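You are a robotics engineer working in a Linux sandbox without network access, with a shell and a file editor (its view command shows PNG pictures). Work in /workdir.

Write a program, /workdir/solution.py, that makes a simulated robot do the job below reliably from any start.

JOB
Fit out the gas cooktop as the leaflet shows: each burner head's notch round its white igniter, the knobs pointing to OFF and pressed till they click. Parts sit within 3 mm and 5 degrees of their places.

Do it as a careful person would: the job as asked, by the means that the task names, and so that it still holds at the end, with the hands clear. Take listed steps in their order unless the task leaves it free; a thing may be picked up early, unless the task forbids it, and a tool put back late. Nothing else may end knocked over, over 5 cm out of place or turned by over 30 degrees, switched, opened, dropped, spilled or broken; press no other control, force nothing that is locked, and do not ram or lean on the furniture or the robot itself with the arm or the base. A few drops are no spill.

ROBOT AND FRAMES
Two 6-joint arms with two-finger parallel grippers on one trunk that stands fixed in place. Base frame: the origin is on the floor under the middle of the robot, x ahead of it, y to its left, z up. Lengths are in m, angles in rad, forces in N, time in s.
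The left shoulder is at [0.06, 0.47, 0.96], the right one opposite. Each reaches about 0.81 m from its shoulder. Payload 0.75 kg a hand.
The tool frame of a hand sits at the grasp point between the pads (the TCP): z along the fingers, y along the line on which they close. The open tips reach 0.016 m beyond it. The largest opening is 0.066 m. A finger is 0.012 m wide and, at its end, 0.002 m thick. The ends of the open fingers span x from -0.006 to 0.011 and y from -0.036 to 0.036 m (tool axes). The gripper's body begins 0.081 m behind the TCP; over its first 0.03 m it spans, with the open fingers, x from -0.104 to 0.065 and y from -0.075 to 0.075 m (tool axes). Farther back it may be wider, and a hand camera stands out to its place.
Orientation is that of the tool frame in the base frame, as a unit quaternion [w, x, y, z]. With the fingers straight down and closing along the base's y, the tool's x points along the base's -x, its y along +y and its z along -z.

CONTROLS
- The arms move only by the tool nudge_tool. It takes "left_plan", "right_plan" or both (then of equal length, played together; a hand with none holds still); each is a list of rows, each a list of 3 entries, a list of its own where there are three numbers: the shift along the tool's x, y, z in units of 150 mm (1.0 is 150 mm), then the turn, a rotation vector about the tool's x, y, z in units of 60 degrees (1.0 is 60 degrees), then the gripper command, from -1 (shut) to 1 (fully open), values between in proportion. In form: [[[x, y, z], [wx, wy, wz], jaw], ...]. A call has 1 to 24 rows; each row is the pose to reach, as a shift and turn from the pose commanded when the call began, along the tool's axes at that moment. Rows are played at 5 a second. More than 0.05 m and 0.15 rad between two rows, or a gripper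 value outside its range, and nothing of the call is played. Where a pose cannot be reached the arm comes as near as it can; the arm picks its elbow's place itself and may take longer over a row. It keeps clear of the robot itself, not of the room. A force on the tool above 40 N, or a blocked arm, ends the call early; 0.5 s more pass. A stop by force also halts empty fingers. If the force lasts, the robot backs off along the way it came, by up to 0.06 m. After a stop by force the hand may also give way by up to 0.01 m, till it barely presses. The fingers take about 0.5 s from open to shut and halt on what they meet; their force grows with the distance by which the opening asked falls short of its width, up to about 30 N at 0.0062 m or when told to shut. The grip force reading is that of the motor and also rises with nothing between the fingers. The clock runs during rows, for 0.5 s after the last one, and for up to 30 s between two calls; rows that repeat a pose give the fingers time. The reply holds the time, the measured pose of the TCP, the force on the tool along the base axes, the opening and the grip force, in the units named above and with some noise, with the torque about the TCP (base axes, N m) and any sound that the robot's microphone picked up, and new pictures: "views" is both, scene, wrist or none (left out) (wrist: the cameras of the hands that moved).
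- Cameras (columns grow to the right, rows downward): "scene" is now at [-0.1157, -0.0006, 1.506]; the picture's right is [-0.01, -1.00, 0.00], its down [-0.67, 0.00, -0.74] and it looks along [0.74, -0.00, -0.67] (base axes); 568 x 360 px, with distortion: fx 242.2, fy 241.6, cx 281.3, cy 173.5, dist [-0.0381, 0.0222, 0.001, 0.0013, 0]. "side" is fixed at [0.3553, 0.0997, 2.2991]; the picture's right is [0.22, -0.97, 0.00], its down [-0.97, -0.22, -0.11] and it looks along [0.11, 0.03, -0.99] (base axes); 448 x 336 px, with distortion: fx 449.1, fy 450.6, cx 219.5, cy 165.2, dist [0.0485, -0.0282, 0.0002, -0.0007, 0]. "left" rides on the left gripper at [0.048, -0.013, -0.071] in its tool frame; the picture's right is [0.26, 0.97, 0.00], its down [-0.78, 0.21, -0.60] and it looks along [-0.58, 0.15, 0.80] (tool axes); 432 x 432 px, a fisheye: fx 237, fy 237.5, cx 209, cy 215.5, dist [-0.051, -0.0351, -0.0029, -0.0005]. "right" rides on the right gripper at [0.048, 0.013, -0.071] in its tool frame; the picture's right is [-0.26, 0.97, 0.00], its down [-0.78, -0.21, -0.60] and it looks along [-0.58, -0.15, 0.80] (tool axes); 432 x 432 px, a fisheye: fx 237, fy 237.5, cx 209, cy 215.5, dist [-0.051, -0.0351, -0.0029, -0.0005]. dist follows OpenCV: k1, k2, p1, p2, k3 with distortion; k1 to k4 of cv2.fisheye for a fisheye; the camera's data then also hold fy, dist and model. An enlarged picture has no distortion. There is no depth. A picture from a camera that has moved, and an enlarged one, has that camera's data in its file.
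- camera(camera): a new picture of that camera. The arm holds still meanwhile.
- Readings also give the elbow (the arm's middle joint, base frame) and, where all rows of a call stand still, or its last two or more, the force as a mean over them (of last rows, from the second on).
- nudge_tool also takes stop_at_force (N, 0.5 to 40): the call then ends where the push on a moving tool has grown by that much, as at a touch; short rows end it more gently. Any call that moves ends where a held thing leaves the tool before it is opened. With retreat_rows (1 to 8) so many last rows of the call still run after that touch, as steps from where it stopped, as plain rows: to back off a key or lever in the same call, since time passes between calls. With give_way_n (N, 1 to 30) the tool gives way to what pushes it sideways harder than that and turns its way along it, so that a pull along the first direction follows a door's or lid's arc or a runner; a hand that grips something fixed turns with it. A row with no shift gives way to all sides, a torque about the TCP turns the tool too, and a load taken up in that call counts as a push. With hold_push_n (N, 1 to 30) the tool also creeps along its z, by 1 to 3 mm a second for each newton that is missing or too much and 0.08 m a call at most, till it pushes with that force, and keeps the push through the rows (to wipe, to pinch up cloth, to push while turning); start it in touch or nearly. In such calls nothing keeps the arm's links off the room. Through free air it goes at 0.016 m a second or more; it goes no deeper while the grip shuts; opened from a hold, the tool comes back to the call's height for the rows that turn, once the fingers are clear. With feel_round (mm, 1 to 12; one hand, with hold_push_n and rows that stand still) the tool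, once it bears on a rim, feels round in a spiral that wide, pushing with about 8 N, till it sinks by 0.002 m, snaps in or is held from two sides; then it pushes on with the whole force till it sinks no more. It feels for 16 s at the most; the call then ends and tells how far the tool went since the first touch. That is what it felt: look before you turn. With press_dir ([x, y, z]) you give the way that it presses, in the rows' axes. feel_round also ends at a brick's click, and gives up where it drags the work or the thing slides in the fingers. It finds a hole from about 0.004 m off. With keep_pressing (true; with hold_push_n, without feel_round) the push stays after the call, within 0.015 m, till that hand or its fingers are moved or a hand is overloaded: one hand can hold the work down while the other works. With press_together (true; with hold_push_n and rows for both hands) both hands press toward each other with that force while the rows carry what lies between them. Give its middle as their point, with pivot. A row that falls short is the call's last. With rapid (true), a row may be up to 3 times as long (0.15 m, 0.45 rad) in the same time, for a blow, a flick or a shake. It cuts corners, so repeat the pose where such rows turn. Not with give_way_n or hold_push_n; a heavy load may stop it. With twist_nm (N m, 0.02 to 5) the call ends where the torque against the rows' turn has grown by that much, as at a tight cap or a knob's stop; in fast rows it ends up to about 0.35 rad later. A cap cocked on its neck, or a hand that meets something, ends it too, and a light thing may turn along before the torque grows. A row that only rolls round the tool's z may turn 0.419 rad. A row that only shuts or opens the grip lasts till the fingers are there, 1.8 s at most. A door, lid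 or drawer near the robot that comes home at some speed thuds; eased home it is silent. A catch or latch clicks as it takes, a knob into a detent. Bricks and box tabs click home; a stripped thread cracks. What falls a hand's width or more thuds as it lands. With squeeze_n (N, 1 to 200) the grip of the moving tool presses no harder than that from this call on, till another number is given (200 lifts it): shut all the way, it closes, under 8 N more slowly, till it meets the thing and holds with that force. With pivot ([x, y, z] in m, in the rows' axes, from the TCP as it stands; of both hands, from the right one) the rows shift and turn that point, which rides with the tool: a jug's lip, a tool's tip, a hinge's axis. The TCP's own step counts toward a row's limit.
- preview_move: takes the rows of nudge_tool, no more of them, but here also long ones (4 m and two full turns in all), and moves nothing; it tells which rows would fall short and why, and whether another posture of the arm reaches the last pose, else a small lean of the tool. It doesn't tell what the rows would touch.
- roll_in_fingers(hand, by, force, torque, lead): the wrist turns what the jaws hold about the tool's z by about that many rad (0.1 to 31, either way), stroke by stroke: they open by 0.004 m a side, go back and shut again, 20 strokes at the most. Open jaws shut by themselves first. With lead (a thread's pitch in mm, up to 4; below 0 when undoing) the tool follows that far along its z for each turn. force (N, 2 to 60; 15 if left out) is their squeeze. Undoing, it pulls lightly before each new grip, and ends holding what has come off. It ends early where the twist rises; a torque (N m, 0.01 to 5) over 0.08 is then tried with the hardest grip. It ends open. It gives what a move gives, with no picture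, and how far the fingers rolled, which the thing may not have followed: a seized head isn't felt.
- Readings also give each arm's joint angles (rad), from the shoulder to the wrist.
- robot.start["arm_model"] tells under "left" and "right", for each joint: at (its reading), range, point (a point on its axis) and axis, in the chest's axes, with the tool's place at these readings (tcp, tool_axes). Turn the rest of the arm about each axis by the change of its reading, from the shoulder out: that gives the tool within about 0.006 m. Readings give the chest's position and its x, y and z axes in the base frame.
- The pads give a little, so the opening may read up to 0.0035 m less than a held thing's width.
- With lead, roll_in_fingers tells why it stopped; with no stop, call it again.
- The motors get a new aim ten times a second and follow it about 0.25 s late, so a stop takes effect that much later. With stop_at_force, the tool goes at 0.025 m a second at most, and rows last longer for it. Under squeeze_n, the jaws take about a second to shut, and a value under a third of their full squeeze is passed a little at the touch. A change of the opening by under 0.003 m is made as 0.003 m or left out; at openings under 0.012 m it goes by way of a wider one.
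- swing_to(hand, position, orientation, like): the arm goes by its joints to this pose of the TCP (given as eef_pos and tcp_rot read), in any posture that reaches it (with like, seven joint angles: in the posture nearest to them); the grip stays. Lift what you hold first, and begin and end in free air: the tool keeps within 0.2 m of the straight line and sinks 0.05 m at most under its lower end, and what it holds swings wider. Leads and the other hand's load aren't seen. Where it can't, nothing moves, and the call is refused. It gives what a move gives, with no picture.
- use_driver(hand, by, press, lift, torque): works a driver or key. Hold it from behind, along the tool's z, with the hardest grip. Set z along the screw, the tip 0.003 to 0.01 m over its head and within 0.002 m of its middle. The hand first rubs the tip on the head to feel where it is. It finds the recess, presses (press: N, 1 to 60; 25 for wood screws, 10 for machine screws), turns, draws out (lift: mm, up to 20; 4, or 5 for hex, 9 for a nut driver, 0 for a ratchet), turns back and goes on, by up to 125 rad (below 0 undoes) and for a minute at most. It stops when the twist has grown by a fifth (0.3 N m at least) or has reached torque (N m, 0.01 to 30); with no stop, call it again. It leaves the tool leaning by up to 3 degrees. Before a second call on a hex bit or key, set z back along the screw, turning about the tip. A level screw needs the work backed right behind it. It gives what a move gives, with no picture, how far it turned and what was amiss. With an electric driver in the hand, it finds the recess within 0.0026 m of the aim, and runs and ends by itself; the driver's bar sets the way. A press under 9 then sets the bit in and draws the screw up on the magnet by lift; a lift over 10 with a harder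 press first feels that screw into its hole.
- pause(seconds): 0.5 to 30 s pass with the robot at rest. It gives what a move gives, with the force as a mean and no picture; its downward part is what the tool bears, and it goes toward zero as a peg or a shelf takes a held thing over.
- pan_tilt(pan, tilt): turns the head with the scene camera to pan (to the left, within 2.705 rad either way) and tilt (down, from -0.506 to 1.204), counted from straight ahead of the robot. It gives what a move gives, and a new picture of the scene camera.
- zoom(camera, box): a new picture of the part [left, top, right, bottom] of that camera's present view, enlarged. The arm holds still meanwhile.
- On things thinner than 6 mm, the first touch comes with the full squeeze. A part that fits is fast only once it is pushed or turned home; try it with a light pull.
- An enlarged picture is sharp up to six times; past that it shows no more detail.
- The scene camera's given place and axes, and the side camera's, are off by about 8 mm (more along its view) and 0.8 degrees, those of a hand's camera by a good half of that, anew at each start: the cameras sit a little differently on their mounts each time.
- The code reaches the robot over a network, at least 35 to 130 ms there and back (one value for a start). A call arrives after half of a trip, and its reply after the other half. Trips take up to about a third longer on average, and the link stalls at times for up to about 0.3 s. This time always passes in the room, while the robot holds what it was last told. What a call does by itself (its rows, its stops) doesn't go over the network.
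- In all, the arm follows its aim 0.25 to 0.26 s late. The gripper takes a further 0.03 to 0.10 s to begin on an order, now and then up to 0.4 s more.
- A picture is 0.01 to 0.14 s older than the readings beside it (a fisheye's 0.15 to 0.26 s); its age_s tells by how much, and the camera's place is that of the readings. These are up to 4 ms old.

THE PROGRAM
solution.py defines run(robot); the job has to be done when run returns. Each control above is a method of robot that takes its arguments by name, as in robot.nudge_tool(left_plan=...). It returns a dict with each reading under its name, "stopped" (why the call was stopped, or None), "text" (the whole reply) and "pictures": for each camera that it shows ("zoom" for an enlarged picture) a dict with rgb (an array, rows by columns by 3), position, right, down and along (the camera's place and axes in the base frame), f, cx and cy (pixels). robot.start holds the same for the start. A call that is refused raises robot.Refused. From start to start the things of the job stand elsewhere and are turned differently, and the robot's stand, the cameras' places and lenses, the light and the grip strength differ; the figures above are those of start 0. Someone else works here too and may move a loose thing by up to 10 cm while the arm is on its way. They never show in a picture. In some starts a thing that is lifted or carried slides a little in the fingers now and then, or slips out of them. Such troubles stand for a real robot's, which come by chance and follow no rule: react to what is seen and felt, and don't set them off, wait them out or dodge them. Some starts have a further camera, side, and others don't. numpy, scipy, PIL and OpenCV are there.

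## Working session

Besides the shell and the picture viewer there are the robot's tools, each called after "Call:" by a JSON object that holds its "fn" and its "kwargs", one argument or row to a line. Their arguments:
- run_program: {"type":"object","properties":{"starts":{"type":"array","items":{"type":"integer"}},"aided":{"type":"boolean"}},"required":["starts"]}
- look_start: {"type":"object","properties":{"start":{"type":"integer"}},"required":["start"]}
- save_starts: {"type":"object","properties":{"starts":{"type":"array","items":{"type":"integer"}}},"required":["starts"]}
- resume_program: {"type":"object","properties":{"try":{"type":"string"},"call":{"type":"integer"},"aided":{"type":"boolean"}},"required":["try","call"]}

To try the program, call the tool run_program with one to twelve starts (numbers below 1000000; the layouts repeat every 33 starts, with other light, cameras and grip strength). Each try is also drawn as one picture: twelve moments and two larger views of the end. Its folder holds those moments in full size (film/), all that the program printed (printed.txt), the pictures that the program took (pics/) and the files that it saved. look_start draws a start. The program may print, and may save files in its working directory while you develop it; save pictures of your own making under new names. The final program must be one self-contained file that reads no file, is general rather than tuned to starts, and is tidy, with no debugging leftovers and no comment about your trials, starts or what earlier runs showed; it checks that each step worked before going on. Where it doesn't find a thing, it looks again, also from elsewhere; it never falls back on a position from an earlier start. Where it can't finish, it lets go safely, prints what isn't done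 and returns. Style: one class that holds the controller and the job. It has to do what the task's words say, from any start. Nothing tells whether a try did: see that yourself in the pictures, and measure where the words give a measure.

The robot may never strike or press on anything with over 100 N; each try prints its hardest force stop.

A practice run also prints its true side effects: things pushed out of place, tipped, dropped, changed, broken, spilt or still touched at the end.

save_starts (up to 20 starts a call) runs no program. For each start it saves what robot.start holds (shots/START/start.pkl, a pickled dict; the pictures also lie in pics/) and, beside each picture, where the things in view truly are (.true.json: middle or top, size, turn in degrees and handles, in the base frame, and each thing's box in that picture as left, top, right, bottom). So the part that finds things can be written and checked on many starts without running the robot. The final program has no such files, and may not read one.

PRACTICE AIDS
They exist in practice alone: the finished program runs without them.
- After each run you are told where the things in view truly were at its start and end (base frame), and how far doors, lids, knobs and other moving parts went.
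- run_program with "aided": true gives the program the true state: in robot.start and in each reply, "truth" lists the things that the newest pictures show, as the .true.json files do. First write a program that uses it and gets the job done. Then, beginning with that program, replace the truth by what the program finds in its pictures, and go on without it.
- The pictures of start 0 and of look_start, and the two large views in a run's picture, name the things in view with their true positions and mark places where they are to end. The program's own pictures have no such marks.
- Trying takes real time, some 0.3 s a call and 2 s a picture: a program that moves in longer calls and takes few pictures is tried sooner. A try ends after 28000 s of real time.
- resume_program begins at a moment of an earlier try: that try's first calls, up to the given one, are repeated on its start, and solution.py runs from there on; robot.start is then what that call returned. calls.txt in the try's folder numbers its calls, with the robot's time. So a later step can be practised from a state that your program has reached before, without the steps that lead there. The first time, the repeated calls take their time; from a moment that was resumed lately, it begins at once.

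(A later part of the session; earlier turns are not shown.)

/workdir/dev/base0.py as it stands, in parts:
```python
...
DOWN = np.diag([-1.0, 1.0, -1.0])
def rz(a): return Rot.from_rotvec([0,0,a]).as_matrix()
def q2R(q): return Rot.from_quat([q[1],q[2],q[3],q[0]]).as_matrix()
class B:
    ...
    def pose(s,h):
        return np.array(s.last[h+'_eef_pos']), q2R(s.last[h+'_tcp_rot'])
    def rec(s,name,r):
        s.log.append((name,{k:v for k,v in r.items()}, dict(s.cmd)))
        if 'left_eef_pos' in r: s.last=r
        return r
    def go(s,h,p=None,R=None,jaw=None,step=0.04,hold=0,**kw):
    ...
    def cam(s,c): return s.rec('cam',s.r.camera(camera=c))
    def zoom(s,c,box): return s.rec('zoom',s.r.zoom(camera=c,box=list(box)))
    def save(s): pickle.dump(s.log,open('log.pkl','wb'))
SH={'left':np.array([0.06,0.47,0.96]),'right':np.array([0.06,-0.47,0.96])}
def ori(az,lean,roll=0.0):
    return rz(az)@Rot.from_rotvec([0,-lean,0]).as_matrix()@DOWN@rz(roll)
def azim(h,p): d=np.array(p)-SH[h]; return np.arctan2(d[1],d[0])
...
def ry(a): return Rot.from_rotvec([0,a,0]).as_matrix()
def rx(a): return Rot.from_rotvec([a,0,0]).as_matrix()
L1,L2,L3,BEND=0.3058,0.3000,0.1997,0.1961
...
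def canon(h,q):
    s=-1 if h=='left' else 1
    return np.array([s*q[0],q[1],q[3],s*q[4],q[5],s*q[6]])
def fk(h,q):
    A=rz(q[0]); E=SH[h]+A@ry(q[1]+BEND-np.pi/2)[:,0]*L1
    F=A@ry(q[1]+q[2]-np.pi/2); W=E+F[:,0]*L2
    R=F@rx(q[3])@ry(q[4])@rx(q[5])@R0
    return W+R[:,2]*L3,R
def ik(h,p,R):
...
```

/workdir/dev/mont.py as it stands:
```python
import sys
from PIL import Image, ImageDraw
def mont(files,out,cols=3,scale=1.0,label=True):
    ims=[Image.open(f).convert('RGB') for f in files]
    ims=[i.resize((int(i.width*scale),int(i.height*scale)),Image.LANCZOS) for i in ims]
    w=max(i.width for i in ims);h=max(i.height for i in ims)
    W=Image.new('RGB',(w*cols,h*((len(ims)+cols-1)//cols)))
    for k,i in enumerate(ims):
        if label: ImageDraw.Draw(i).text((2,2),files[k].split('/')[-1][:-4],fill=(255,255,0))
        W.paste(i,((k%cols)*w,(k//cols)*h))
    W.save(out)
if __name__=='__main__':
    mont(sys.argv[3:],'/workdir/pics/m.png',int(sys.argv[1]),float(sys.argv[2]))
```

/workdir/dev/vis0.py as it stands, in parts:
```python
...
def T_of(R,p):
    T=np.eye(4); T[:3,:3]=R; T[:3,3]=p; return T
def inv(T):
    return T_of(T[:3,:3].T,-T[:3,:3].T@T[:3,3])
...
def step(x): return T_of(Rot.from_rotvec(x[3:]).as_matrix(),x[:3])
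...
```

```bash
cd /workdir; cat > dev/kin1.py <<'EOF'
exec(open('/workdir/dev/base0.py').read()); exec(open('/workdir/dev/vis0.py').read())
from scipy.optimize import least_squares
res=pickle.load(open('/workdir/dev/poses.pkl','rb'))
def axes(h,q):
    A=rz(q[0]); S=SH[h]; E=S+A@ry(q[1]+BEND-np.pi/2)[:,0]*L1
    F=A@ry(q[1]+q[2]-np.pi/2); W=E+F[:,0]*L2; G=F@rx(q[3]); Hh=G@ry(q[4])
    return np.array([S,S,E,W,W,W]),np.array([A[:,2],A[:,1],A[:,1],F[:,0],G[:,1],Hh[:,0]])
def grav(h,q):
    P,A=axes(h,q); p,R=fk(h,q); W=P[3];E=P[2];S=P[0]
    ms=[((S+E)/2,0.8,1),((E+W)/2,0.7,2),(W+R[:,2]*0.08,0.7,5)]
    return np.array([sum(np.cross(c-P[j],[0,0,-9.8*m])@A[j] for c,m,k in ms if j<=k) for j in range(6)])
D={}
for h,Tc,Tr,last,cm,good in res:
    p,R=np.array(last[h+'_eef_pos']),q2R(last[h+'_tcp_rot'])
    q=ik(h,p,R); qc=ik(h,*cm[h])
    D.setdefault(h,[]).append((q,qc,inv(T_of(R,p))@Tr,Tc))
for h in D:
  print(h); 
  print(np.degrees([d[1]-d[0] for d in D[h]]).round(2))
  for name,use in (('off',[]),('off+grav',[0]),('off+back',[1]),('all',[0,1])):
    def f(x):
        r=[]
        for q,qc,M,Tc in D[h]:
            dq=x[:6]+(0 in use)*x[12:18]*grav(h,q)+(1 in use)*x[18:24]*np.clip((qc-q)/0.004,-1,1)
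            p,R=fk(h,q+dq); T=step(np.r_[x[24:27],0,0,x[27]])@T_of(R,p)@M@step(x[6:12])
            r.append(np.r_[(T[:3,3]-Tc[:3,3])*1e3,np.degrees(Rot.from_matrix(T[:3,:3]@Tc[:3,:3].T).as_rotvec())*3])
        return np.r_[np.concatenate(r),x[6:9]/.005,x[9:12]/.008,x[:6]/.1,x[12:24]/.05,x[24:27]/.001,x[27]/.005]
    s=least_squares(f,np.zeros(28),loss='soft_l1'); r=s.fun[:6*len(D[h])].reshape(-1,6)
    print(name,'rms mm',r[:,:3].std(0).round(2),'deg',(r[:,3:].std(0)/3).round(2))
    print('   off',np.degrees(s.x[:6]).round(2),'mount',(s.x[6:9]*1e3).round(1),np.degrees(s.x[9:12]).round(2),'grav',np.degrees(s.x[12:18]).round(2),'back',np.degrees(s.x[18:24]).round(2),(s.x[24:28]*1e3).round(1))
EOF
python3 dev/kin1.py
```

```text
left
[[-0.27  0.42 -0.4   0.47 -0.41 -0.48]
 [-0.22  0.28 -0.41 -0.11 -0.16  0.56]
 [ 0.49 -0.88  0.22  0.23  0.29 -0.16]
 [-0.28  0.39 -0.3  -0.58 -0.48  0.51]
 [-0.44 -0.2   0.58  0.14 -0.89 -0.53]
 [ 0.16 -0.6   0.32 -0.22 -0.05  0.24]
 [-0.35  0.04 -0.12 -0.06 -0.14 -0.2 ]
 [ 0.34 -0.28 -0.33  0.06  0.45 -0.18]
 [-0.16  0.2  -0.18  0.02 -0.68 -0.82]
 [ 0.32  0.02 -0.13 -0.49 -0.55 -0.16]
 [ 0.2  -0.77  0.25 -0.14  0.1   0.34]
 [ 0.23  0.32 -0.6  -0.17 -0.16  0.41]
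 [-0.01 -1.27  0.41  0.88 -0.08 -0.87]
 [-0.13 -0.61  0.23 -0.54  0.22  0.18]
 [ 0.1   0.34 -0.8   0.07  0.21 -0.44]
 [-0.07 -0.46  0.66 -0.17 -0.62  0.24]
 [-0.1  -1.    0.39  0.24  0.15  0.04]
 [ 0.17  0.36 -0.34 -0.49 -0.25  0.76]
 [-0.24  0.52 -0.78  0.47 -0.09  0.14]
 [-0.1   0.33 -0.49 -0.23 -0.12 -0.26]
 [ 0.29 -0.81  0.31  0.03 -0.15 -0.13]
 [-0.26  0.4  -0.62 -0.2  -0.01  0.38]]
off rms mm [0.59 0.89 1.06] deg [0.18 0.17 0.09]
   off [ 0.81 -0.13 -0.06 -2.68  0.13  0.29] mount [2.4 0.2 2.4] [-0.07 -0.07 -0.07] grav [-0. -0.  0.  0.  0.  0.] back [ 0.  0.  0.  0. -0. -0.] [-0.   0.8 -0.   1.1]
off+grav rms mm [0.59 0.86 1.03] deg [0.17 0.17 0.09]
   off [ 0.79  0.15  0.36 -2.65  0.22  0.28] mount [2.3 0.6 1.9] [-0.13 -0.1  -0.09] grav [-0.   -0.02 -0.18  0.76 -0.35 -0.  ] back [ 0. -0.  0. -0.  0.  0.] [-0.   0.9  0.1  1.5]
off+back rms mm [0.56 0.74 1.06] deg [0.17 0.2  0.1 ]
   off [ 0.85 -0.14 -0.07 -2.63  0.13  0.29] mount [2.2 0.  2.2] [-0.05 -0.09 -0.09] grav [ 0. -0.  0. -0. -0.  0.] back [0.01 0.   0.02 0.16 0.05 0.03] [ 0.   0.7 -0.   0.7]
all rms mm [0.55 0.74 1.03] deg [0.16 0.19 0.1 ]
   off [ 0.84  0.08  0.22 -2.62  0.21  0.29] mount [2.2 0.3 1.9] [-0.1 -0.1 -0.1] grav [-0.   -0.02 -0.12  0.81 -0.34 -0.  ] back [0.01 0.01 0.02 0.15 0.02 0.01] [0.  0.8 0.  0.9]
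right
[[ 0.53  0.47 -0.83 -0.82  0.04  0.31]
 [-0.03 -0.6  -0.68  0.06  0.3  -0.28]
 [-0.21  0.51 -0.67 -0.29 -0.33  0.15]
 [ 0.08 -0.6   1.1  -0.49 -0.6   0.14]
 [-0.32 -1.27  0.08  0.05 -0.43 -0.45]
 [ 0.25 -1.05  0.49 -0.41 -0.21 -0.19]
 [ 0.08 -0.42  0.89 -0.83 -0.93  0.02]
 [ 0.31 -1.52  0.51 -0.56 -0.21 -0.17]
 [ 0.37 -0.78  0.28 -1.12 -0.47  1.33]
 [-0.1   0.44 -0.77 -1.16  0.35  0.68]
 [-0.08  0.64 -0.87  0.18  0.12 -0.02]
 [ 0.24 -0.49  1.22 -0.37 -1.23  0.07]]
off rms mm [1.01 1.89 1.82] deg [0.89 0.17 0.08]
   off [-0.64 -0.13  0.14  1.05  0.44 -5.64] mount [ 5.1 -1.2  2.4] [-0.47  0.03 -0.04] grav [ 0.  0.  0. -0. -0. -0.] back [ 0. -0.  0. -0.  0. -0.] [ 0.3 -0.2 -0.8  4.7]
off+grav rms mm [0.85 1.98 1.54] deg [0.89 0.16 0.09]
   off [-0.61  0.91 -1.55  1.08  0.46 -5.67] mount [ 5.1 -0.5  2. ] [-0.46 -0.01 -0.07] grav [-0.   -0.12  0.53 -0.1  -1.04 -0.  ] back [ 0.  0.  0. -0. -0.  0.] [ 0.3 -0.4 -0.5  4. ]
off+back rms mm [0.85 1.87 1.84] deg [0.89 0.17 0.08]
   off [-0.66 -0.08  0.03  1.11  0.52 -5.65] mount [ 5.2 -1.3  2.2] [-0.5   0.03 -0.04] grav [ 0. -0. -0. -0.  0.  0.] back [-0.01 -0.06 -0.09  0.08  0.   -0.01] [ 0.3 -0.2 -0.8  4.9]
all rms mm [0.75 1.96 1.41] deg [0.89 0.18 0.09]
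   off [-0.64  1.16 -1.93  1.15  0.57 -5.69] mount [ 5.2 -0.4  1.4] [-0.5  -0.01 -0.08] grav [-0.   -0.14  0.62  0.23 -1.16  0.  ] back [-0.01 -0.05  0.01  0.1   0.1  -0.02] [ 0.3 -0.4 -0.5  4.2]
```

```bash
cd /workdir; cat > dev/kin2.py <<'EOF'
src=open('/workdir/dev/kin1.py').read(); exec(src[:src.index('for h in D:')])
D['right']=D['right'][:-1]
for name,use in (('off',[]),('grav',[0]),('back',[1]),('gain',[2]),('toolrot',[3]),('len',[4]),('flex',[5]),('all',[0,1,2,3,4,5])):
    def f(X):
        r=[];pr=[]
        for i,h in enumerate(D):
          x=X[4+i*50:54+i*50]
          for q,qc,M,Tc in D[h]:
            dq=x[:6]+(0 in use)*x[12:18]*grav(h,q)+(1 in use)*x[18:24]*np.clip((qc-q)/0.004,-1,1)+(2 in use)*x[24:30]*(q-D[h][0][0])
            p,R=fk(h,q+dq); P,A=axes(h,q+dq)
            if 4 in use: p=p+x[33]*(P[2]-P[0])/.3+x[34]*(P[3]-P[2])/.3+x[35:38]
            T=T_of(R,p)
            if 5 in use:
                g=R.T@[0,0,-1]; T=T@step(np.r_[x[38]*g[0],x[39]*g[1],0,x[40]*g[1],x[41]*g[0],x[42]*g[1]])
            T=step(np.r_[X[:3],0,0,X[3]])@T@step(np.r_[0,0,0,x[30:33]*(3 in use)])@M@step(x[6:12])
            r.append(np.r_[(T[:3,3]-Tc[:3,3])*1e3,np.degrees(Rot.from_matrix(T[:3,:3]@Tc[:3,:3].T).as_rotvec())*3])
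          pr.append(np.r_[x[6:9]/.005,x[9:12]/.008,x[:6]/.1,x[12:]/.05])
        return np.r_[np.concatenate(r),np.concatenate(pr),X[:2]/.0005,X[2]/.003,X[3]/.005]
    s=least_squares(f,np.zeros(104),loss='soft_l1',max_nfev=8); r=s.fun[:6*33].reshape(-1,6)
    print(name,'rms mm',r[:,:3].std(0).round(2),'deg',(r[:,3:].std(0)/3).round(2),(s.x[:4]*1e3).round(1))
    if name=='off': print(r.round(1)[:22].T)
for i in (0,1):
    x=s.x[4+i*50:54+i*50]
    print('   off',np.degrees(x[:6]).round(2),'mount',(x[6:9]*1e3).round(1),np.degrees(x[9:12]).round(2),'grav',np.degrees(x[12:18]).round(2),'back',np.degrees(x[18:24]).round(2),'gain',x[24:30].round(3),'trot',np.degrees(x[30:33]).round(2),'len',(x[33:38]*1e3).round(1),'flex',(x[38:43]*1e3).round(1))
EOF
time python3 dev/kin2.py
```

```text
off rms mm [1.08 0.81 1.17] deg [0.71 0.75 1.81] [ 1.  -0.9 -0.   4.8]
[[-0.3 -0.9  0.2  0.9 -1.3 -0.2  0.6 -0.2  0.4 -0.3  0.3 -0.6 -0.  -0.1 -0.6  1.1 -0.5  0.9 -1.3  0.  -0.3  0.5]
 [ 0.5  0.   0.2 -0.2 -2.4 -0.2 -0.1 -0.7  0.1  1.5 -0.3  0.1 -0.9  0.2 -0.1  1.3 -0.4 -0.4 -1.   0.6 -0.1  0. ]
 [ 0.2 -0.   0.4 -0.5 -3.2  1.1 -0.2  0.7 -0.4 -0.7 -0.5  0.5  1.9 -0.3 -0.5 -0.2  0.4 -0.5  1.2 -0.2 -0.2  0.1]
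 [ 1.9  3.3  2.7  4.2  4.1  4.1  3.4  3.3  1.5  0.9  2.8  4.1  1.9  1.3  2.5  2.5  2.7  3.8  3.   2.8  1.8  3.3]
 [-1.9 -0.5 -1.6 -1.4 -3.6 -0.4 -1.1 -1.4 -2.2 -2.6 -2.5 -0.2  0.7 -1.8 -1.6 -0.9 -0.9 -2.2 -0.7 -2.5 -2.3 -1.8]
 [-0.3  0.2  0.3  0.8  2.3 -0.9  1.6  0.6 -0.5 -0.3  1.1  0.8 -0.4 -1.4  1.1  1.   0.4  1.2  1.   1.5 -0.5  0.1]]
grav rms mm [1.04 0.79 1.06] deg [0.86 1.02 1.84] [ 1.2 -0.7 -0.7  4.2]
back rms mm [1.03 0.75 1.15] deg [0.71 0.74 1.8 ] [ 1.2 -0.9  0.1  4.8]
gain rms mm [1.08 0.81 1.12] deg [0.86 0.99 1.85] [ 1.  -0.7 -0.3  4. ]
toolrot rms mm [1.09 0.81 1.16] deg [0.69 0.69 1.7 ] [ 1.  -0.7 -0.1  4.4]
len rms mm [0.9  0.75 1.08] deg [0.92 1.07 1.76] [ 0.6 -0.4 -0.1  3.5]
flex rms mm [1.06 0.8  1.17] deg [0.86 0.98 1.84] [ 1.1 -0.7 -0.4  4.2]
all rms mm [0.92 0.75 0.99] deg [0.88 1.03 1.77] [ 0.8 -0.3 -0.5  3.1]
   off [ 0.17  0.    0.01 -0.18  0.01 -0.15] mount [1.3 0.7 1.1] [ 0.04  0.01 -0.18] grav [ 0.   -0.01  0.01 -0.   -0.   -0.  ] back [-0.01 -0.   -0.    0.05  0.01 -0.02] gain [-0.001 -0.     0.     0.     0.    -0.001] trot [ 0.12  0.01 -0.15] len [0.5 0.6 0.9 1.  0.3] flex [-0.7  0.  -0.1  0.   0. ]
   off [-0.    0.01  0.   -0.04  0.   -0.08] mount [-0.7 -0.4  1.3] [-0.01  0.05 -0.06] grav [-0.   -0.01  0.01 -0.   -0.    0.  ] back [ 0.01 -0.01 -0.01  0.02  0.01 -0.02] gain [ 0.    -0.     0.     0.     0.    -0.001] trot [-0.01 -0.01 -0.08] len [-1.3  0.7  1.3 -1.3 -0.7] flex [-0.3  0.  -0.  -0.1  0.1]
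real	0m56.511s
user	0m58.896s
sys	0m0.068s
```

```bash
cd /workdir; sed -i "s/s=least_squares(f,np.zeros(104),loss='soft_l1',max_nfev=8)/s=least_squares(f,np.zeros(104),method='lm',max_nfev=600,x_scale=0.01)/" dev/kin2.py; time python3 dev/kin2.py
```

```text
off rms mm [0.78 0.77 1.12] deg [0.17 0.16 0.09] [ 0.3  0.2 -2.4  2.4]
[[-0.1 -0.2  0.   0.7 -1.4  0.3  0.3 -0.7  0.6 -0.1 -0.6 -0.   1.   0.4 -0.8  1.  -0.4  0.6 -1.2 -0.4  0.1  0.3]
 [ 0.1  0.  -0.3 -0.2 -1.8 -0.8  0.4 -1.3  1.   2.3 -0.4 -0.1 -0.7  0.3  0.   1.8 -0.7 -0.2 -0.8  0.8 -0.1  0. ]
 [ 0.2  0.6  0.3 -1.  -3.3  0.3 -0.2  0.  -0.5 -0.4 -0.2  0.7  2.3 -1.1  0.2  0.5  0.5 -0.5  0.9  0.8 -0.2 -0.5]
 [-0.9  0.1 -0.6  0.7  1.5  0.9  0.3 -0.2  0.6 -0.2 -0.4  0.2 -0.5  0.  -0.4 -0.  -0.3  1.  -0.1 -0.5 -0.3  0.7]
 [-0.8 -0.3 -0.3  0.2 -1.8  0.   0.3 -0.3 -0.1 -0.3 -0.3 -0.1  0.7 -0.6 -0.6  0.6 -0.3  0.1 -0.3 -0.4 -0.7 -0.1]
 [ 0.1 -0.2  0.2 -0.   0.6  0.1 -0.4  0.3  0.2 -0.2  0.1 -0.4  0.2  0.3 -0.1 -0.7  0.1  0.3  0.2 -0.   0.4  0.3]]
grav rms mm [0.71 0.75 1.07] deg [0.17 0.16 0.09] [ 0.1  0.2 -1.6  2. ]
back rms mm [0.68 0.65 1.1 ] deg [0.17 0.18 0.1 ] [ 0.4  0.2 -2.8  2. ]
gain rms mm [0.71 0.66 1.1 ] deg [0.16 0.16 0.1 ] [ 0.3  0.1 -2.3  1.9]
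toolrot rms mm [0.78 0.77 1.12] deg [0.17 0.16 0.09] [ 0.4  0.2 -2.3  2.5]
len rms mm [0.65 0.63 1.06] deg [0.16 0.17 0.09] [ 0.   0.  -0.   0.1]
flex rms mm [0.73 0.73 1.05] deg [0.16 0.15 0.09] [ 0.1  0.3 -1.5  2.8]
all rms mm [0.48 0.53 0.83] deg [0.14 0.17 0.1 ] [0.  0.  0.  0.1]
   off [ 0.85  0.57 -1.   -2.64  0.06  0.1 ] mount [ 2.  -0.3  3.2] [-0.01  0.02 -0.  ] grav [ 0.   -0.11  0.34 -0.02 -0.04  0.  ] back [0.01 0.03 0.03 0.11 0.02 0.01] gain [-0.001  0.008  0.002 -0.009 -0.001 -0.   ] trot [ 0.16 -0.01  0.16] len [-0.5  2.  -1.9  2.2  2.7] flex [-0.1 -2.8 -9.4 -8.   3.7]
   off [-0.28  1.25 -3.28  1.04  1.04 -4.38] mount [5.3 0.3 2.9] [-0.02  0.08 -0.02] grav [ 0.   -0.29  1.16  0.22 -1.21  0.  ] back [-0.07 -0.1  -0.01  0.13  0.15  0.01] gain [ 0.003  0.047  0.015 -0.002 -0.001 -0.001] trot [ 0.08 -0.39 -1.09] len [-10.    4.    5.9   2.3   2.2] flex [ 0.3  1.5 -6.4  0.5 -1.8]
real	1m11.954s
user	1m11.703s
sys	0m0.072s
```

```bash
cd /workdir; cat dev/base0.py > solution.py; cat >> solution.py <<'EOF'
def run(robot):
    b=B(robot); h='left'
    b.go('right',[0.30,-0.35,1.0],DOWN)
    p=np.array([0.56,0.22,0.86]); R=ori(azim(h,p),0.25)
    b.go(h,p,R); q0=ik(h,p,R); rec=[]
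    def jq(q,hold=0,tag=''):
        b.go(h,*fk(h,q),hold=hold); rec.append((tag,b.last['clock'],q,ik(h,*b.pose(h)),b.last['left_wrist_force'],b.pose(h)[0]))
    sg=np.array([1,1,-1,1,1,1])
    for d in list(np.arange(0.15,1.3,0.15))+list(np.arange(1.05,-1.3,-0.15))+list(np.arange(-1.05,1.1,0.3)):
        jq(q0+np.radians(d)*sg,tag='stair')
    for k in range(4):
        b.rec('pause',robot.pause(seconds=1.0*2**k)); rec.append(('pause',b.last['clock'],rec[-1][2],ik(h,*b.pose(h)),b.last['left_wrist_force'],b.pose(h)[0]))
    for d in (3,0,-3,0,2,4,2,0,-2,-4,-2,0):
        jq(q0+np.radians(d)*sg,tag='big'); jq(q0+np.radians(d)*sg,tag='same')
    pickle.dump((q0,rec),open('fr.pkl','wb'))
    b.go(h,[0.5,0.2,0.90],ori(0,0))
    for j in (1,0.5,0,-0.5,-1):
        b.go(h,jaw=j,hold=3); b.cam(h); b.zoom(h,[110,110,290,290])
    b.go(h,jaw=1)
    b.go(h,[0.5,0.2,0.95],ori(0,0))
    robot.pan_tilt(pan=0.35,tilt=0.75)
    b.zoom('scene',[230,80,350,200])
    b.go(h,[0.5,0.2,0.95],ori(0,0,1.5))
    b.zoom('scene',[230,80,350,200])
    b.zoom('side',[130,130,250,250])
    b.save()
EOF
```

```text
(no output)
```

Call:
{"fn": "run_program", "kwargs": {
  "starts": [0]
}}

```text
start 0: the program ran to its end; ended at 81 s after 85 calls; force stops 0; side effects: none; picture: runs/006_start0/film.png
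truly, at the start (base frame, m): gas cooktop middle [0.57, 0.16, 0.777], turned -90.0 degrees; drip ring middle [0.449, 0.623, 0.747], turned -31.0 degrees; large burner head middle [0.376, -0.051, 0.752], turned 12.0 degrees; large burner cap middle [0.372, 0.239, 0.747], turned -180.0 degrees; burner grate middle [0.647, 0.569, 0.765], turned -84.0 degrees; knob bezel middle [0.368, 0.464, 0.744], turned -73.0 degrees; drip ring middle [0.436, -0.292, 0.747], turned 1.0 degrees; small burner head middle [0.372, 0.353, 0.752], turned 156.0 degrees; small burner cap middle [0.372, 0.059, 0.747], turned -93.0 degrees; burner grate middle [0.66, -0.257, 0.765], turned 43.0 degrees; knob bezel middle [0.462, -0.168, 0.744], turned -98.0 degrees; control knob middle [0.46, 0.458, 0.752], turned -98.0 degrees; control knob middle [0.366, 0.156, 0.752], turned 108.0 degrees
truly, at the end (base frame, m): gas cooktop middle [0.57, 0.16, 0.777], turned -90.0 degrees; drip ring middle [0.449, 0.623, 0.747], turned -31.0 degrees; large burner head middle [0.376, -0.051, 0.752], turned 12.0 degrees; large burner cap middle [0.372, 0.239, 0.747], turned -180.0 degrees; burner grate middle [0.647, 0.569, 0.765], turned -84.0 degrees; knob bezel middle [0.368, 0.464, 0.744], turned -73.0 degrees; drip ring middle [0.436, -0.292, 0.747], turned 1.0 degrees; small burner head middle [0.372, 0.353, 0.752], turned 156.0 degrees; small burner cap middle [0.372, 0.059, 0.747], turned -93.0 degrees; burner grate middle [0.66, -0.257, 0.765], turned 43.0 degrees; knob bezel middle [0.462, -0.168, 0.744], turned -98.0 degrees; control knob middle [0.46, 0.458, 0.752], turned -98.0 degrees; control knob middle [0.366, 0.156, 0.752], turned 108.0 degrees; leaflet middle [0.839, 0.211, 0.873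], turned -87.0 degrees
15  1.5109] deg [-0.6   0.24  0.27] F [-13.8, 5.1, 0.9] op 0.066 
left t 56.3 cmd [0.571  0.2428 0.8503] err mm [ 0.8227  0.7748 -9.4448] deg [ 0.48  0.86 -0.53] F [15.0, -6.1, -2.6] op 0.066 
left t 57.1 cmd [0.571  0.2428 0.8503] err mm [ 0.5227  0.4748 -9.2448] deg [ 0.58  0.84 -0.38] F [14.9, -6.2, -2.4] op 0.066 
left t 57.8 cmd [0.56 0.22 0.86] err mm [ 1.5  0.2 -7.8] deg [ 0.64  0.71 -0.3 ] F [13.7, -6.6, -2.1] op 0.066 
left t 58.6 cmd [0.56 0.22 0.86] err mm [ 0.7  0.3 -8.1] deg [ 0.51  0.74 -0.2 ] F [13.2, -6.6, -2.7] op 0.066 
left t 59.4 cmd [0.548  0.198  0.8698] err mm [ 0.6457  0.0531 -7.6298] deg [ 0.5   0.93 -0.32] F [14.3, -7.0, -1.9] op 0.066 
left t 60.1 cmd [0.548  0.198  0.8698] err mm [ 0.1457 -0.2469 -7.8298] deg [ 0.49  0.93 -0.21] F [14.4, -6.9, -3.2] op 0.066 
left t 60.9 cmd [0.5349 0.177  0.8798] err mm [-0.3107  0.4588 -6.9079] deg [ 0.72  0.76 -0.48] F [12.6, -7.1, -1.4] op 0.066 
left t 61.6 cmd [0.5349 0.177  0.8798] err mm [-0.6107  0.4588 -7.0079] deg [ 0.7   0.77 -0.37] F [12.3, -6.9, -2.8] op 0.066 
left t 62.4 cmd [0.548  0.198  0.8698] err mm [-2.9543 -0.8469  1.4702] deg [-0.34  0.34  0.55] F [-11.9, 5.9, 0.3] op 0.066 
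left t 63.2 cmd [0.548  0.198  0.8698] err mm [-2.6543 -0.9469  1.3702] deg [-0.18  0.4   0.31] F [-12.3, 6.4, 0.5] op 0.066 
left t 63.9 cmd [0.56 0.22 0.86] err mm [-1.7 -1.7  1.9] deg [-0.36  0.38  0.42] F [-12.2, 6.2, 0.2] op 0.066 
left t 64.7 cmd [0.56 0.22 0.86] err mm [-1.5 -1.6  1.9] deg [-0.22  0.46  0.43] F [-11.5, 6.0, 0.0] op 0.066 
left t 66.2 cmd [0.5 0.2 0.9] err mm [ -0.8   4.1 -12.9] deg [ 0.69  1.38 -0.23] F [0.3, 1.1, -4.5] op 0.066 
left t 67.6 cmd [0.5 0.2 0.9] err mm [ -0.9   4.  -12. ] deg [0.69 1.38 0.  ] F [0.1, -0.2, -4.3] op 0.066 
left t 69.3 cmd [0.5 0.2 0.9] err mm [ -0.5   3.7 -11.5] deg [0.57 1.38 0.  ] F [1.1, 1.0, -4.5] op 0.0499 
left t 71.0 cmd [0.5 0.2 0.9] err mm [ -0.3   3.1 -10.3] deg [0.46 1.15 0.  ] F [5.9, -3.8, -3.6] op 0.0329 
left t 72.7 cmd [0.5 0.2 0.9] err mm [-0.6  3.2 -9. ] deg [0.57 1.15 0.  ] F [-0.3, 1.7, -3.1] op 0.0161 
left t 74.4 cmd [0.5 0.2 0.9] err mm [ 0.7  2.2 -8.5] deg [0.34 0.69 0.  ] F [13.0, -7.0, -1.6] op 0.0 
left t 75.7 cmd [0.5 0.2 0.9] err mm [-0.3  2.9 -8.2] deg [ 0.57  0.92 -0.11] F [1.9, -0.9, -2.4] op 0.066 
left t 76.6 cmd [0.5  0.2  0.95] err mm [  0.8   1.1 -12.5] deg [ 0.8   1.26 -0.11] F [0.2, 0.9, -5.3] op 0.066 
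left t 81.0 cmd [0.5  0.2  0.95] err mm [ 1.5  0.3 -8.3] deg [0.38 0.58 0.56] F [14.8, -9.5, 1.2] op 0.066
```

```bash
cd /workdir; python3 -c "import matplotlib; print(matplotlib.__version__)"; python3 - <<'EOF'
import pickle, numpy as np
np.set_printoptions(precision=2,suppress=True,linewidth=200)
q0,rec=pickle.load(open('runs/006_start0/fr.pkl','rb'))
sg=np.array([1,1,-1,1,1,1])
for t,c,qc,q,F,p in rec[:44]: print(t[:2],'%.2f'%np.degrees(qc-q0)[0],np.degrees(q-q0)*sg)
for t,c,qc,q,F,p in rec[44::2]: print(t[:2],'%.2f'%np.degrees(qc-q0)[0],np.degrees(qc-q)*sg)
EOF
cd runs/006_start0/pics;  python3 /workdir/dev/mont.py 4 1 $(ls *zoom.png) $(ls 0[1-9]*left.png | sed -n '1p;3p;5p')
```

```text
st 0.15 [-0.12 -0.51 -0.92 -0.07 -0.16 -0.21]
st 0.30 [-0.06 -0.42 -0.76  0.03 -0.06 -0.09]
st 0.45 [ 0.09 -0.32 -0.73 -0.01 -0.12  0.09]
st 0.60 [ 0.25  0.36  0.37  0.34  0.96 -0.06]
st 0.75 [0.59 0.35 0.32 0.26 0.82 0.44]
st 0.90 [0.6  0.37 0.37 0.71 0.93 0.82]
st 1.05 [0.87 0.5  0.39 0.61 0.94 1.14]
st 1.20 [1.08 0.88 0.8  0.73 1.35 1.29]
st 1.05 [1.08 0.91 0.89 0.87 1.42 1.23]
st 0.90 [1.08 0.94 0.89 0.79 1.16 1.27]
st 0.75 [1.06 0.97 0.95 0.81 1.18 1.12]
st 0.60 [0.91 0.93 0.83 0.73 0.98 1.12]
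st 0.45 [0.85 0.97 0.98 0.32 0.87 0.67]
st 0.30 [0.65 0.92 0.82 0.24 0.72 0.53]
st 0.15 [0.36 0.9  0.8  0.31 0.73 0.33]
st 0.00 [ 0.38  0.94  0.91 -0.37  0.79  0.41]
st -0.15 [ 0.2   0.92  0.42 -0.42  0.19  0.26]
st -0.30 [ 0.02  0.9   0.26 -0.46 -0.1  -0.01]
st -0.45 [-0.12  0.86  0.14 -0.45 -0.07 -0.15]
st -0.60 [-0.3   0.65 -0.18 -0.78 -0.38 -0.18]
st -0.75 [-0.47  0.7   0.   -0.77 -0.13 -0.24]
st -0.90 [-0.69  0.59 -0.2  -0.9  -0.39 -0.73]
st -1.05 [-0.89  0.16 -0.62 -0.95 -1.01 -0.87]
st -1.20 [-1.08  0.16 -0.52 -0.89 -0.91 -1.1 ]
st -1.05 [-1.08  0.15 -0.51 -0.89 -0.89 -1.1 ]
st -0.75 [-0.99  0.11 -0.54 -1.18 -0.45 -0.9 ]
st -0.45 [-0.77  0.09 -0.59 -0.84 -0.4  -0.84]
st -0.15 [-0.41  0.15 -0.42 -0.75 -0.22 -0.06]
st 0.15 [-0.24  0.04 -0.09 -0.15  0.45 -0.17]
st 0.45 [ 0.22  0.17  0.08 -0.15  0.53  0.29]
st 0.75 [0.39 0.51 0.52 0.4  0.98 0.31]
st 1.05 [0.81 0.7  0.36 0.63 0.71 1.07]
pa 1.05 [0.79 0.75 0.48 0.77 0.8  0.99]
pa 1.05 [0.83 0.73 0.42 0.79 0.64 1.04]
pa 1.05 [0.87 0.82 0.61 0.77 0.75 1.06]
pa 1.05 [0.93 0.93 0.84 0.76 0.87 1.13]
bi 3.00 [3.07 2.61 2.23 2.32 2.53 3.01]
sa 3.00 [3.1  2.69 2.35 2.29 2.57 3.17]
bi 0.00 [ 0.02  1.4   0.9  -0.02  0.73  0.36]
sa 0.00 [ 0.01  1.38  0.86 -0.02  0.71  0.35]
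bi -3.00 [-2.86 -1.78 -2.45 -3.14 -2.79 -2.37]
sa -3.00 [-2.86 -1.78 -2.4  -3.18 -2.64 -2.37]
bi 0.00 [-0.05 -0.4  -0.43 -0.42 -0.08 -0.08]
sa 0.00 [-0.04 -0.34 -0.31 -0.44 -0.01  0.05]
bi 2.00 [ 0.15  0.46  0.36  0.25 -0.2   0.42]
bi 4.00 [-0.02  0.26  0.16  0.56 -0.12  0.17]
bi 2.00 [-0.13 -1.44 -0.88  0.07 -0.4  -0.72]
bi 0.00 [-0.03 -1.41 -1.14 -0.2  -0.65 -0.26]
bi -2.00 [-0.08 -1.3  -0.99  0.12 -0.76 -0.43]
bi -4.00 [ 0.   -1.   -0.59 -0.13 -0.63 -0.41]
bi -2.00 [ 0.13  0.46  0.51  0.32 -0.07  0.59]
bi 0.00 [ 0.11  0.19 -0.08  0.42 -0.44  0.39]Traceback (most recent call last):
  File "<string>", line 1, in <module>
    import matplotlib; print(matplotlib.__version__)
    ^^^^^^^^^^^^^^^^^
ModuleNotFoundError: No module named 'matplotlib'
```

View /workdir/pics/m.png

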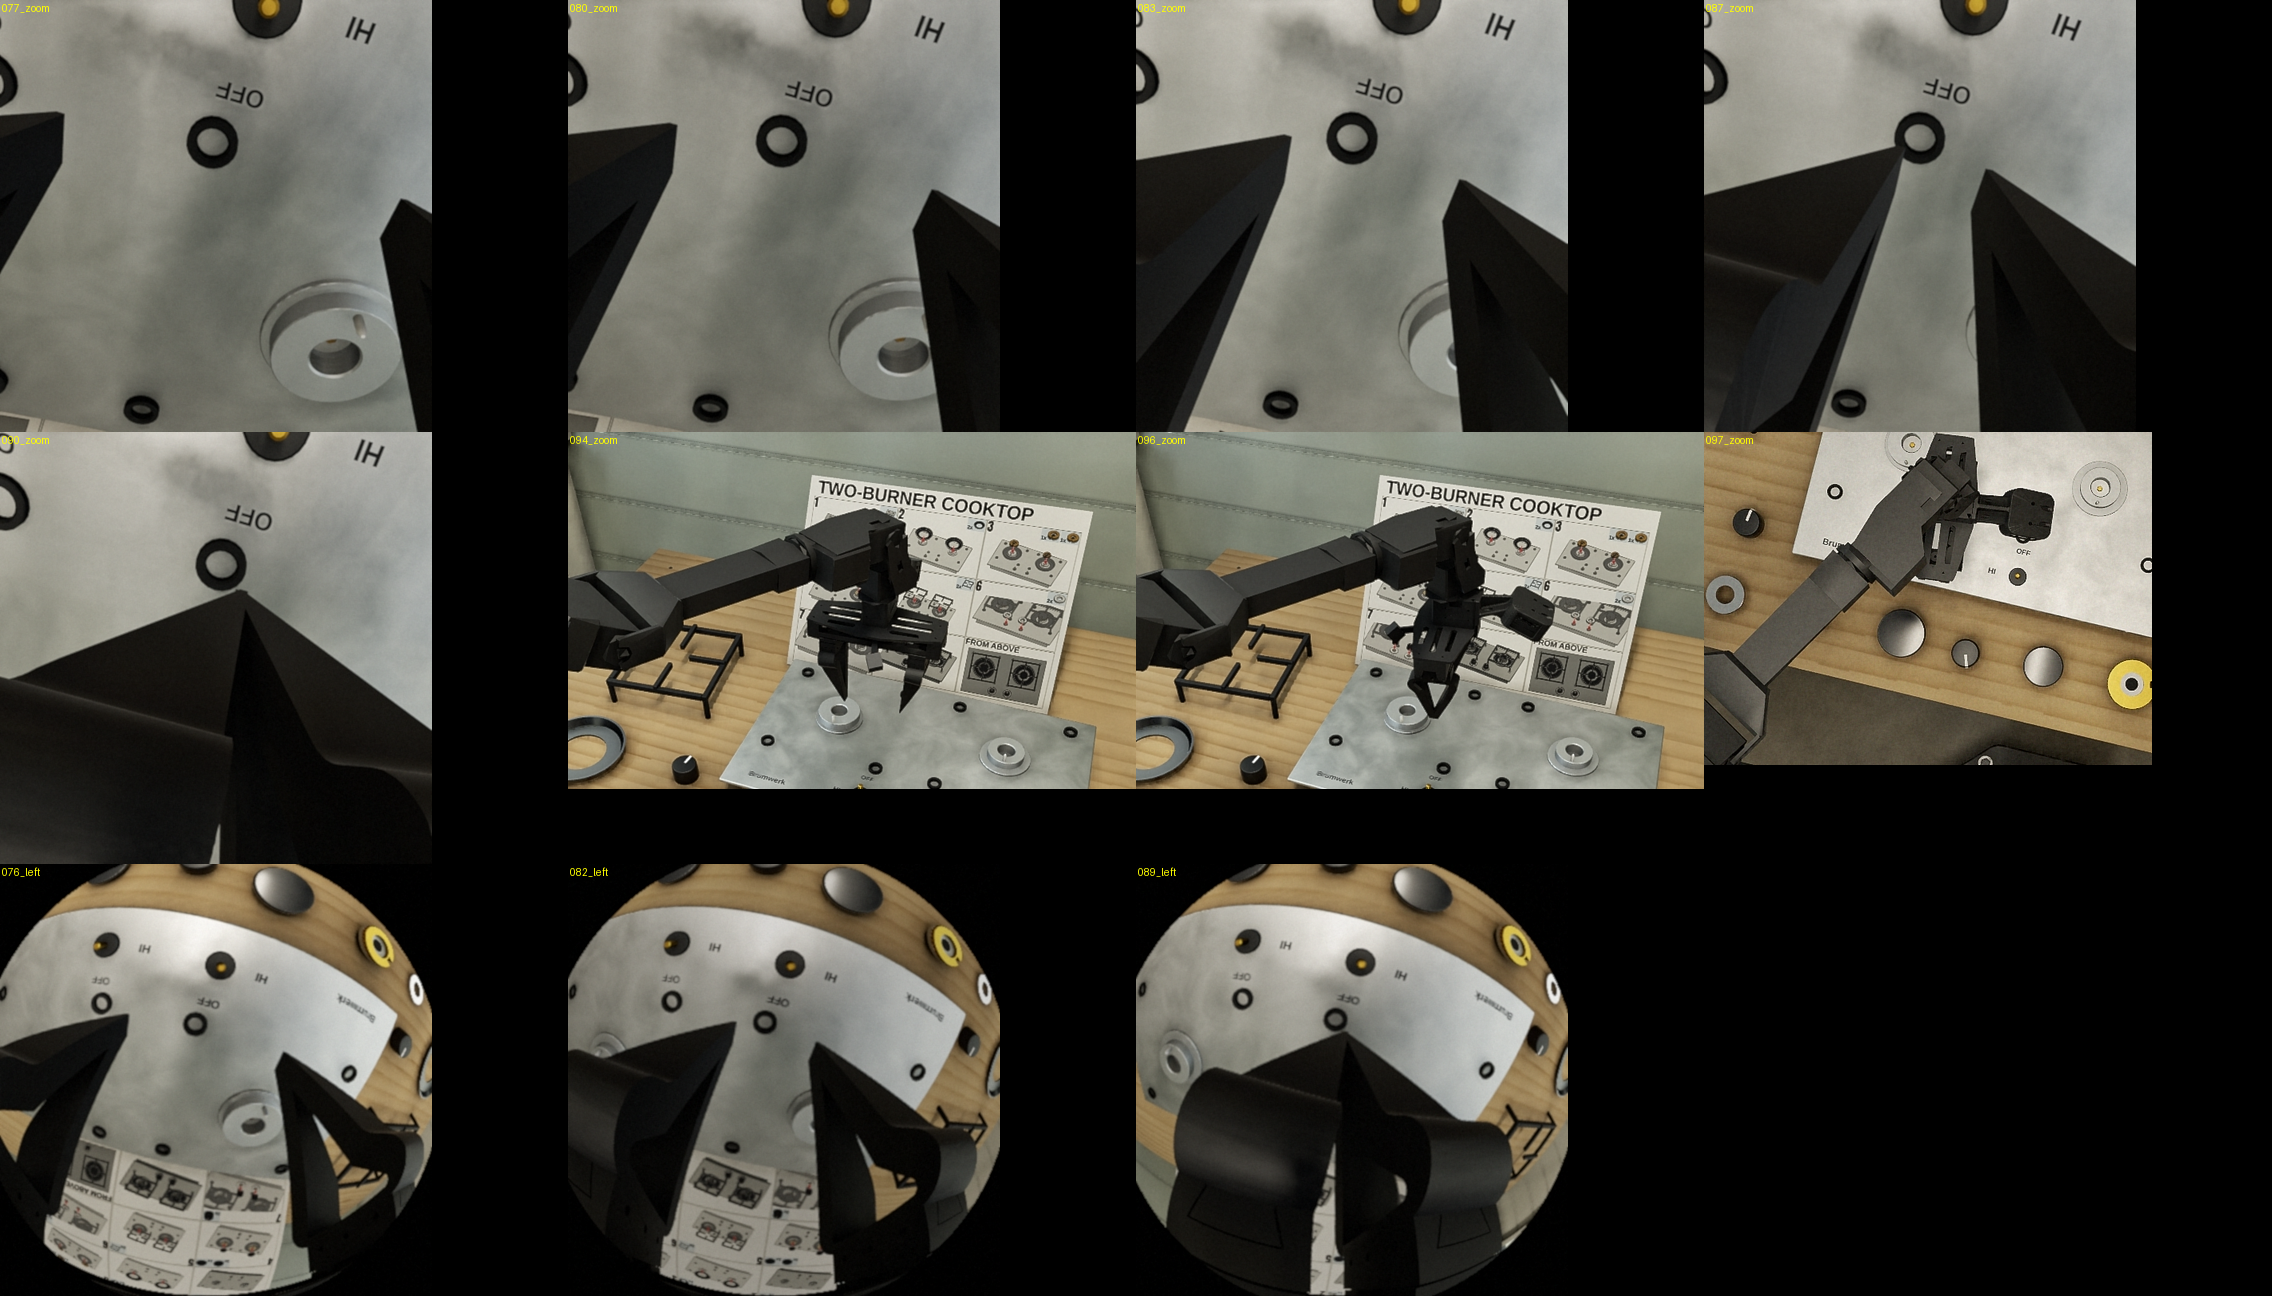

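```bash
cd /workdir; python3 - <<'EOF'
exec(open('dev/base0.py').read())
np.set_printoptions(precision=2,suppress=True,linewidth=200)
q0,rec=pickle.load(open('runs/006_start0/fr.pkl','rb'))
L=pickle.load(open('runs/006_start0/log.pkl','rb'))[2:]
sg=np.array([1,1,-1,1,1,1]); print(q0)
for (t,c,qc,q,F,p),(n,r,cm) in list(zip(rec,L))[:50]:
    qq=canon('left',r['left_joint angles'])
    print(t[:2],'%5.2f'%np.degrees(qc-q0)[0],np.degrees(qq-q0)*sg, (p-fk('left',q0)[0])*1e3,(p-fk('left',qq)[0])*1e3)
EOF
```

```text
[-0.46  0.65  1.29  0.    0.95  0.  ]
st  0.15 [-0.13 -0.36 -0.76 -0.    0.08 -0.17] [-3.7  0.3 -0.2] [ 0.17 -0.17  0.74]
st  0.30 [-0.02 -0.36 -0.65 -0.    0.08 -0.11] [-3.   0.9 -0.2] [-0.17 -0.3   0.09]
st  0.45 [ 0.04 -0.3  -0.65 -0.    0.08 -0.  ] [-2.2  2.  -0.9] [ 0.47  0.26 -0.06]
st  0.60 [0.27 0.33 0.38 0.29 0.99 0.11] [-0.2  3.9 -2.2] [ 0.01 -0.02 -0.36]
st  0.75 [0.55 0.33 0.38 0.29 0.88 0.4 ] [ 1.4  6.6 -2.2] [ 0.04  0.35 -0.45]
st  0.90 [0.55 0.38 0.38 0.69 0.88 0.8 ] [ 1.8  7.9 -2.3] [ 0.02  0.57 -0.01]
st  1.05 [0.84 0.5  0.38 0.69 0.88 0.97] [ 2.7 10.1 -3.4] [-0.1   0.17  0.01]
st  1.20 [1.07 0.9  0.84 0.69 1.39 1.32] [ 3.8 12.2 -5.1] [0.09 0.22 0.02]
st  1.05 [1.07 0.9  0.84 0.92 1.39 1.32] [ 4.1 12.5 -5. ] [ 0.1  -0.07  0.11]
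st  0.90 [1.07 0.9  0.84 0.8  1.28 1.32] [ 4.8 11.9 -5. ] [ 0.59 -0.2   0.02]
st  0.75 [1.07 0.9  0.84 0.69 1.17 1.32] [ 4.9 11.7 -5. ] [ 0.49  0.06 -0.06]
st  0.60 [0.95 0.9  0.84 0.69 1.17 1.2 ] [ 4.3 10.1 -5.1] [ 0.36 -0.53 -0.16]
st  0.45 [0.84 0.9  0.84 0.29 0.76 0.8 ] [ 4.5  8.1 -4.6] [0.32 0.11 0.03]
st  0.30 [0.55 0.9  0.84 0.29 0.88 0.52] [ 3.3  6.2 -4.9] [ 0.69  0.56 -0.18]
st  0.15 [0.38 0.9  0.84 0.29 0.88 0.4 ] [ 2.1  3.9 -4.8] [ 0.22 -0.23 -0.08]
st  0.00 [ 0.38  0.9   0.84 -0.29  0.76  0.4 ] [ 1.6  2.2 -4.6] [ 0.1  -0.29  0.03]
st -0.15 [ 0.15  0.9   0.44 -0.29  0.25  0.17] [ 0.3  0.7 -6.7] [ 0.13  0.04 -0.21]
st -0.30 [ 0.04  0.9   0.27 -0.57 -0.04 -0.  ] [-0.4 -1.  -7.2] [0.24 0.09 0.02]
st -0.45 [-0.13  0.79  0.04 -0.57 -0.15 -0.  ] [-1.6 -1.9 -7.5] [ 0.35  0.41 -0.19]
st -0.60 [-0.31  0.73 -0.02 -0.8  -0.21 -0.11] [-3.1 -4.2 -7.1] [-0.1   0.18 -0.07]
st -0.75 [-0.42  0.73 -0.02 -0.8  -0.21 -0.17] [-3.8 -5.7 -6.7] [-0.29 -0.33  0.33]
st -0.90 [-0.71  0.61 -0.13 -0.8  -0.32 -0.8 ] [-4.9 -7.9 -6.5] [-0.1  -0.06 -0.03]
st -1.05 [-0.82  0.21 -0.42 -0.97 -0.84 -0.8 ] [ -5.3 -10.   -4.2] [-0.61 -0.31 -0.45]
st -1.20 [-1.05  0.1  -0.54 -0.97 -0.84 -0.97] [ -5.9 -11.6  -3.7] [ 0.19 -0.12 -0.42]
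st -1.05 [-1.05  0.1  -0.54 -0.97 -0.84 -0.97] [ -5.9 -11.6  -3.6] [ 0.19 -0.12 -0.32]
st -0.75 [-1.05  0.1  -0.54 -1.2  -0.44 -0.92] [ -7.3 -10.9  -3.7] [ 0.29  0.54 -0.08]
st -0.45 [-0.71  0.1  -0.54 -0.8  -0.32 -0.8 ] [-6.2 -7.9 -3.9] [-0.34 -0.6  -0.17]
st -0.15 [-0.42  0.1  -0.54 -0.69 -0.32 -0.  ] [-4.3 -4.7 -3.6] [ 0.14 -0.17  0.14]
st  0.15 [-0.25  0.1   0.04 -0.17  0.65 -0.  ] [-3.1 -1.5 -1.3] [ 0.15  0.13 -0.01]
st  0.45 [ 0.27  0.21  0.15 -0.17  0.65  0.4 ] [-0.7  2.3 -1.6] [-0.05 -0.37  0.15]
st  0.75 [0.44 0.5  0.44 0.4  0.88 0.4 ] [ 0.9  5.1 -2.8] [-0.12 -0.44  0.29]
st  1.05 [0.78 0.79 0.44 0.69 0.88 1.09] [ 2.7  9.5 -5.3] [ 0.34 -0.02  0.57]
pa  1.05 [0.84 0.79 0.55 0.8  0.88 1.09] [ 3.   9.6 -5.2] [-0.3  -0.46  0.02]
pa  1.05 [0.84 0.79 0.67 0.8  0.88 1.09] [ 3.4  9.8 -5.2] [-0.44  0.01 -0.63]
pa  1.05 [0.84 0.9  0.78 0.8  0.88 1.09] [ 4.  10.  -5.1] [-0.2   0.38 -0.07]
pa  1.05 [0.95 0.9  0.84 0.8  0.99 1.2 ] [ 4.8 10.2 -5. ] [ 0.2  -0.47 -0.2 ]
bi  3.00 [3.07 2.73 2.44 2.29 2.77 2.98] [ 13.9  34.  -14.7] [-0.05  0.05  0.14]
sa  3.00 [3.07 2.79 2.44 2.41 2.77 3.09] [ 14.3  34.1 -14.8] [ 0.32 -0.2   0.59]
bi  0.00 [-0.02  1.42  0.84 -0.    0.65  0.4 ] [-0.2  0.2 -9.1] [0.19 0.22 0.47]
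sa  0.00 [-0.02  1.42  0.78 -0.    0.65  0.29] [-0.3  0.2 -9.1] [0.37 0.09 0.79]
bi -3.00 [-2.83 -1.68 -2.25 -3.21 -2.5  -2.29] [-17.7 -31.9   6. ] [ 0.04 -0.13  0.17]
sa -3.00 [-2.83 -1.79 -2.31 -3.21 -2.62 -2.29] [-18.  -31.9   6.1] [-0.5  -0.01 -0.62]
bi  0.00 [-0.02 -0.36 -0.36 -0.4  -0.04 -0.  ] [-1.9 -0.9  1.5] [-0.26 -0.23  0.05]
sa  0.00 [-0.02 -0.36 -0.36 -0.4   0.08 -0.  ] [-1.6 -1.   1.6] [ 0.38 -0.5   0.24]
bi  2.00 [1.87 1.53 1.64 1.72 2.2  1.72] [ 8.5 21.6 -7.4] [-0.09 -0.04 -0.13]
sa  2.00 [1.87 1.59 1.64 1.78 2.25 1.72] [ 8.8 21.8 -7.3] [ 0.41 -0.12  0.57]
bi  4.00 [4.05 3.82 3.99 3.38 4.2  3.9 ] [ 19.6  45.4 -17.6] [-0.31  0.04  0.07]
sa  4.00 [4.05 3.82 3.99 3.38 4.26 4.01] [ 19.9  45.6 -17.6] [0.17 0.16 0.1 ]
bi  2.00 [2.04 3.54 2.96 2.01 2.6  2.69] [ 11.8  23.6 -19.1] [0.64 0.34 0.61]
sa  2.00 [2.04 3.42 2.84 1.89 2.48 2.69] [ 11.5  23.3 -18.9] [0.47 0.36 0.26]
```

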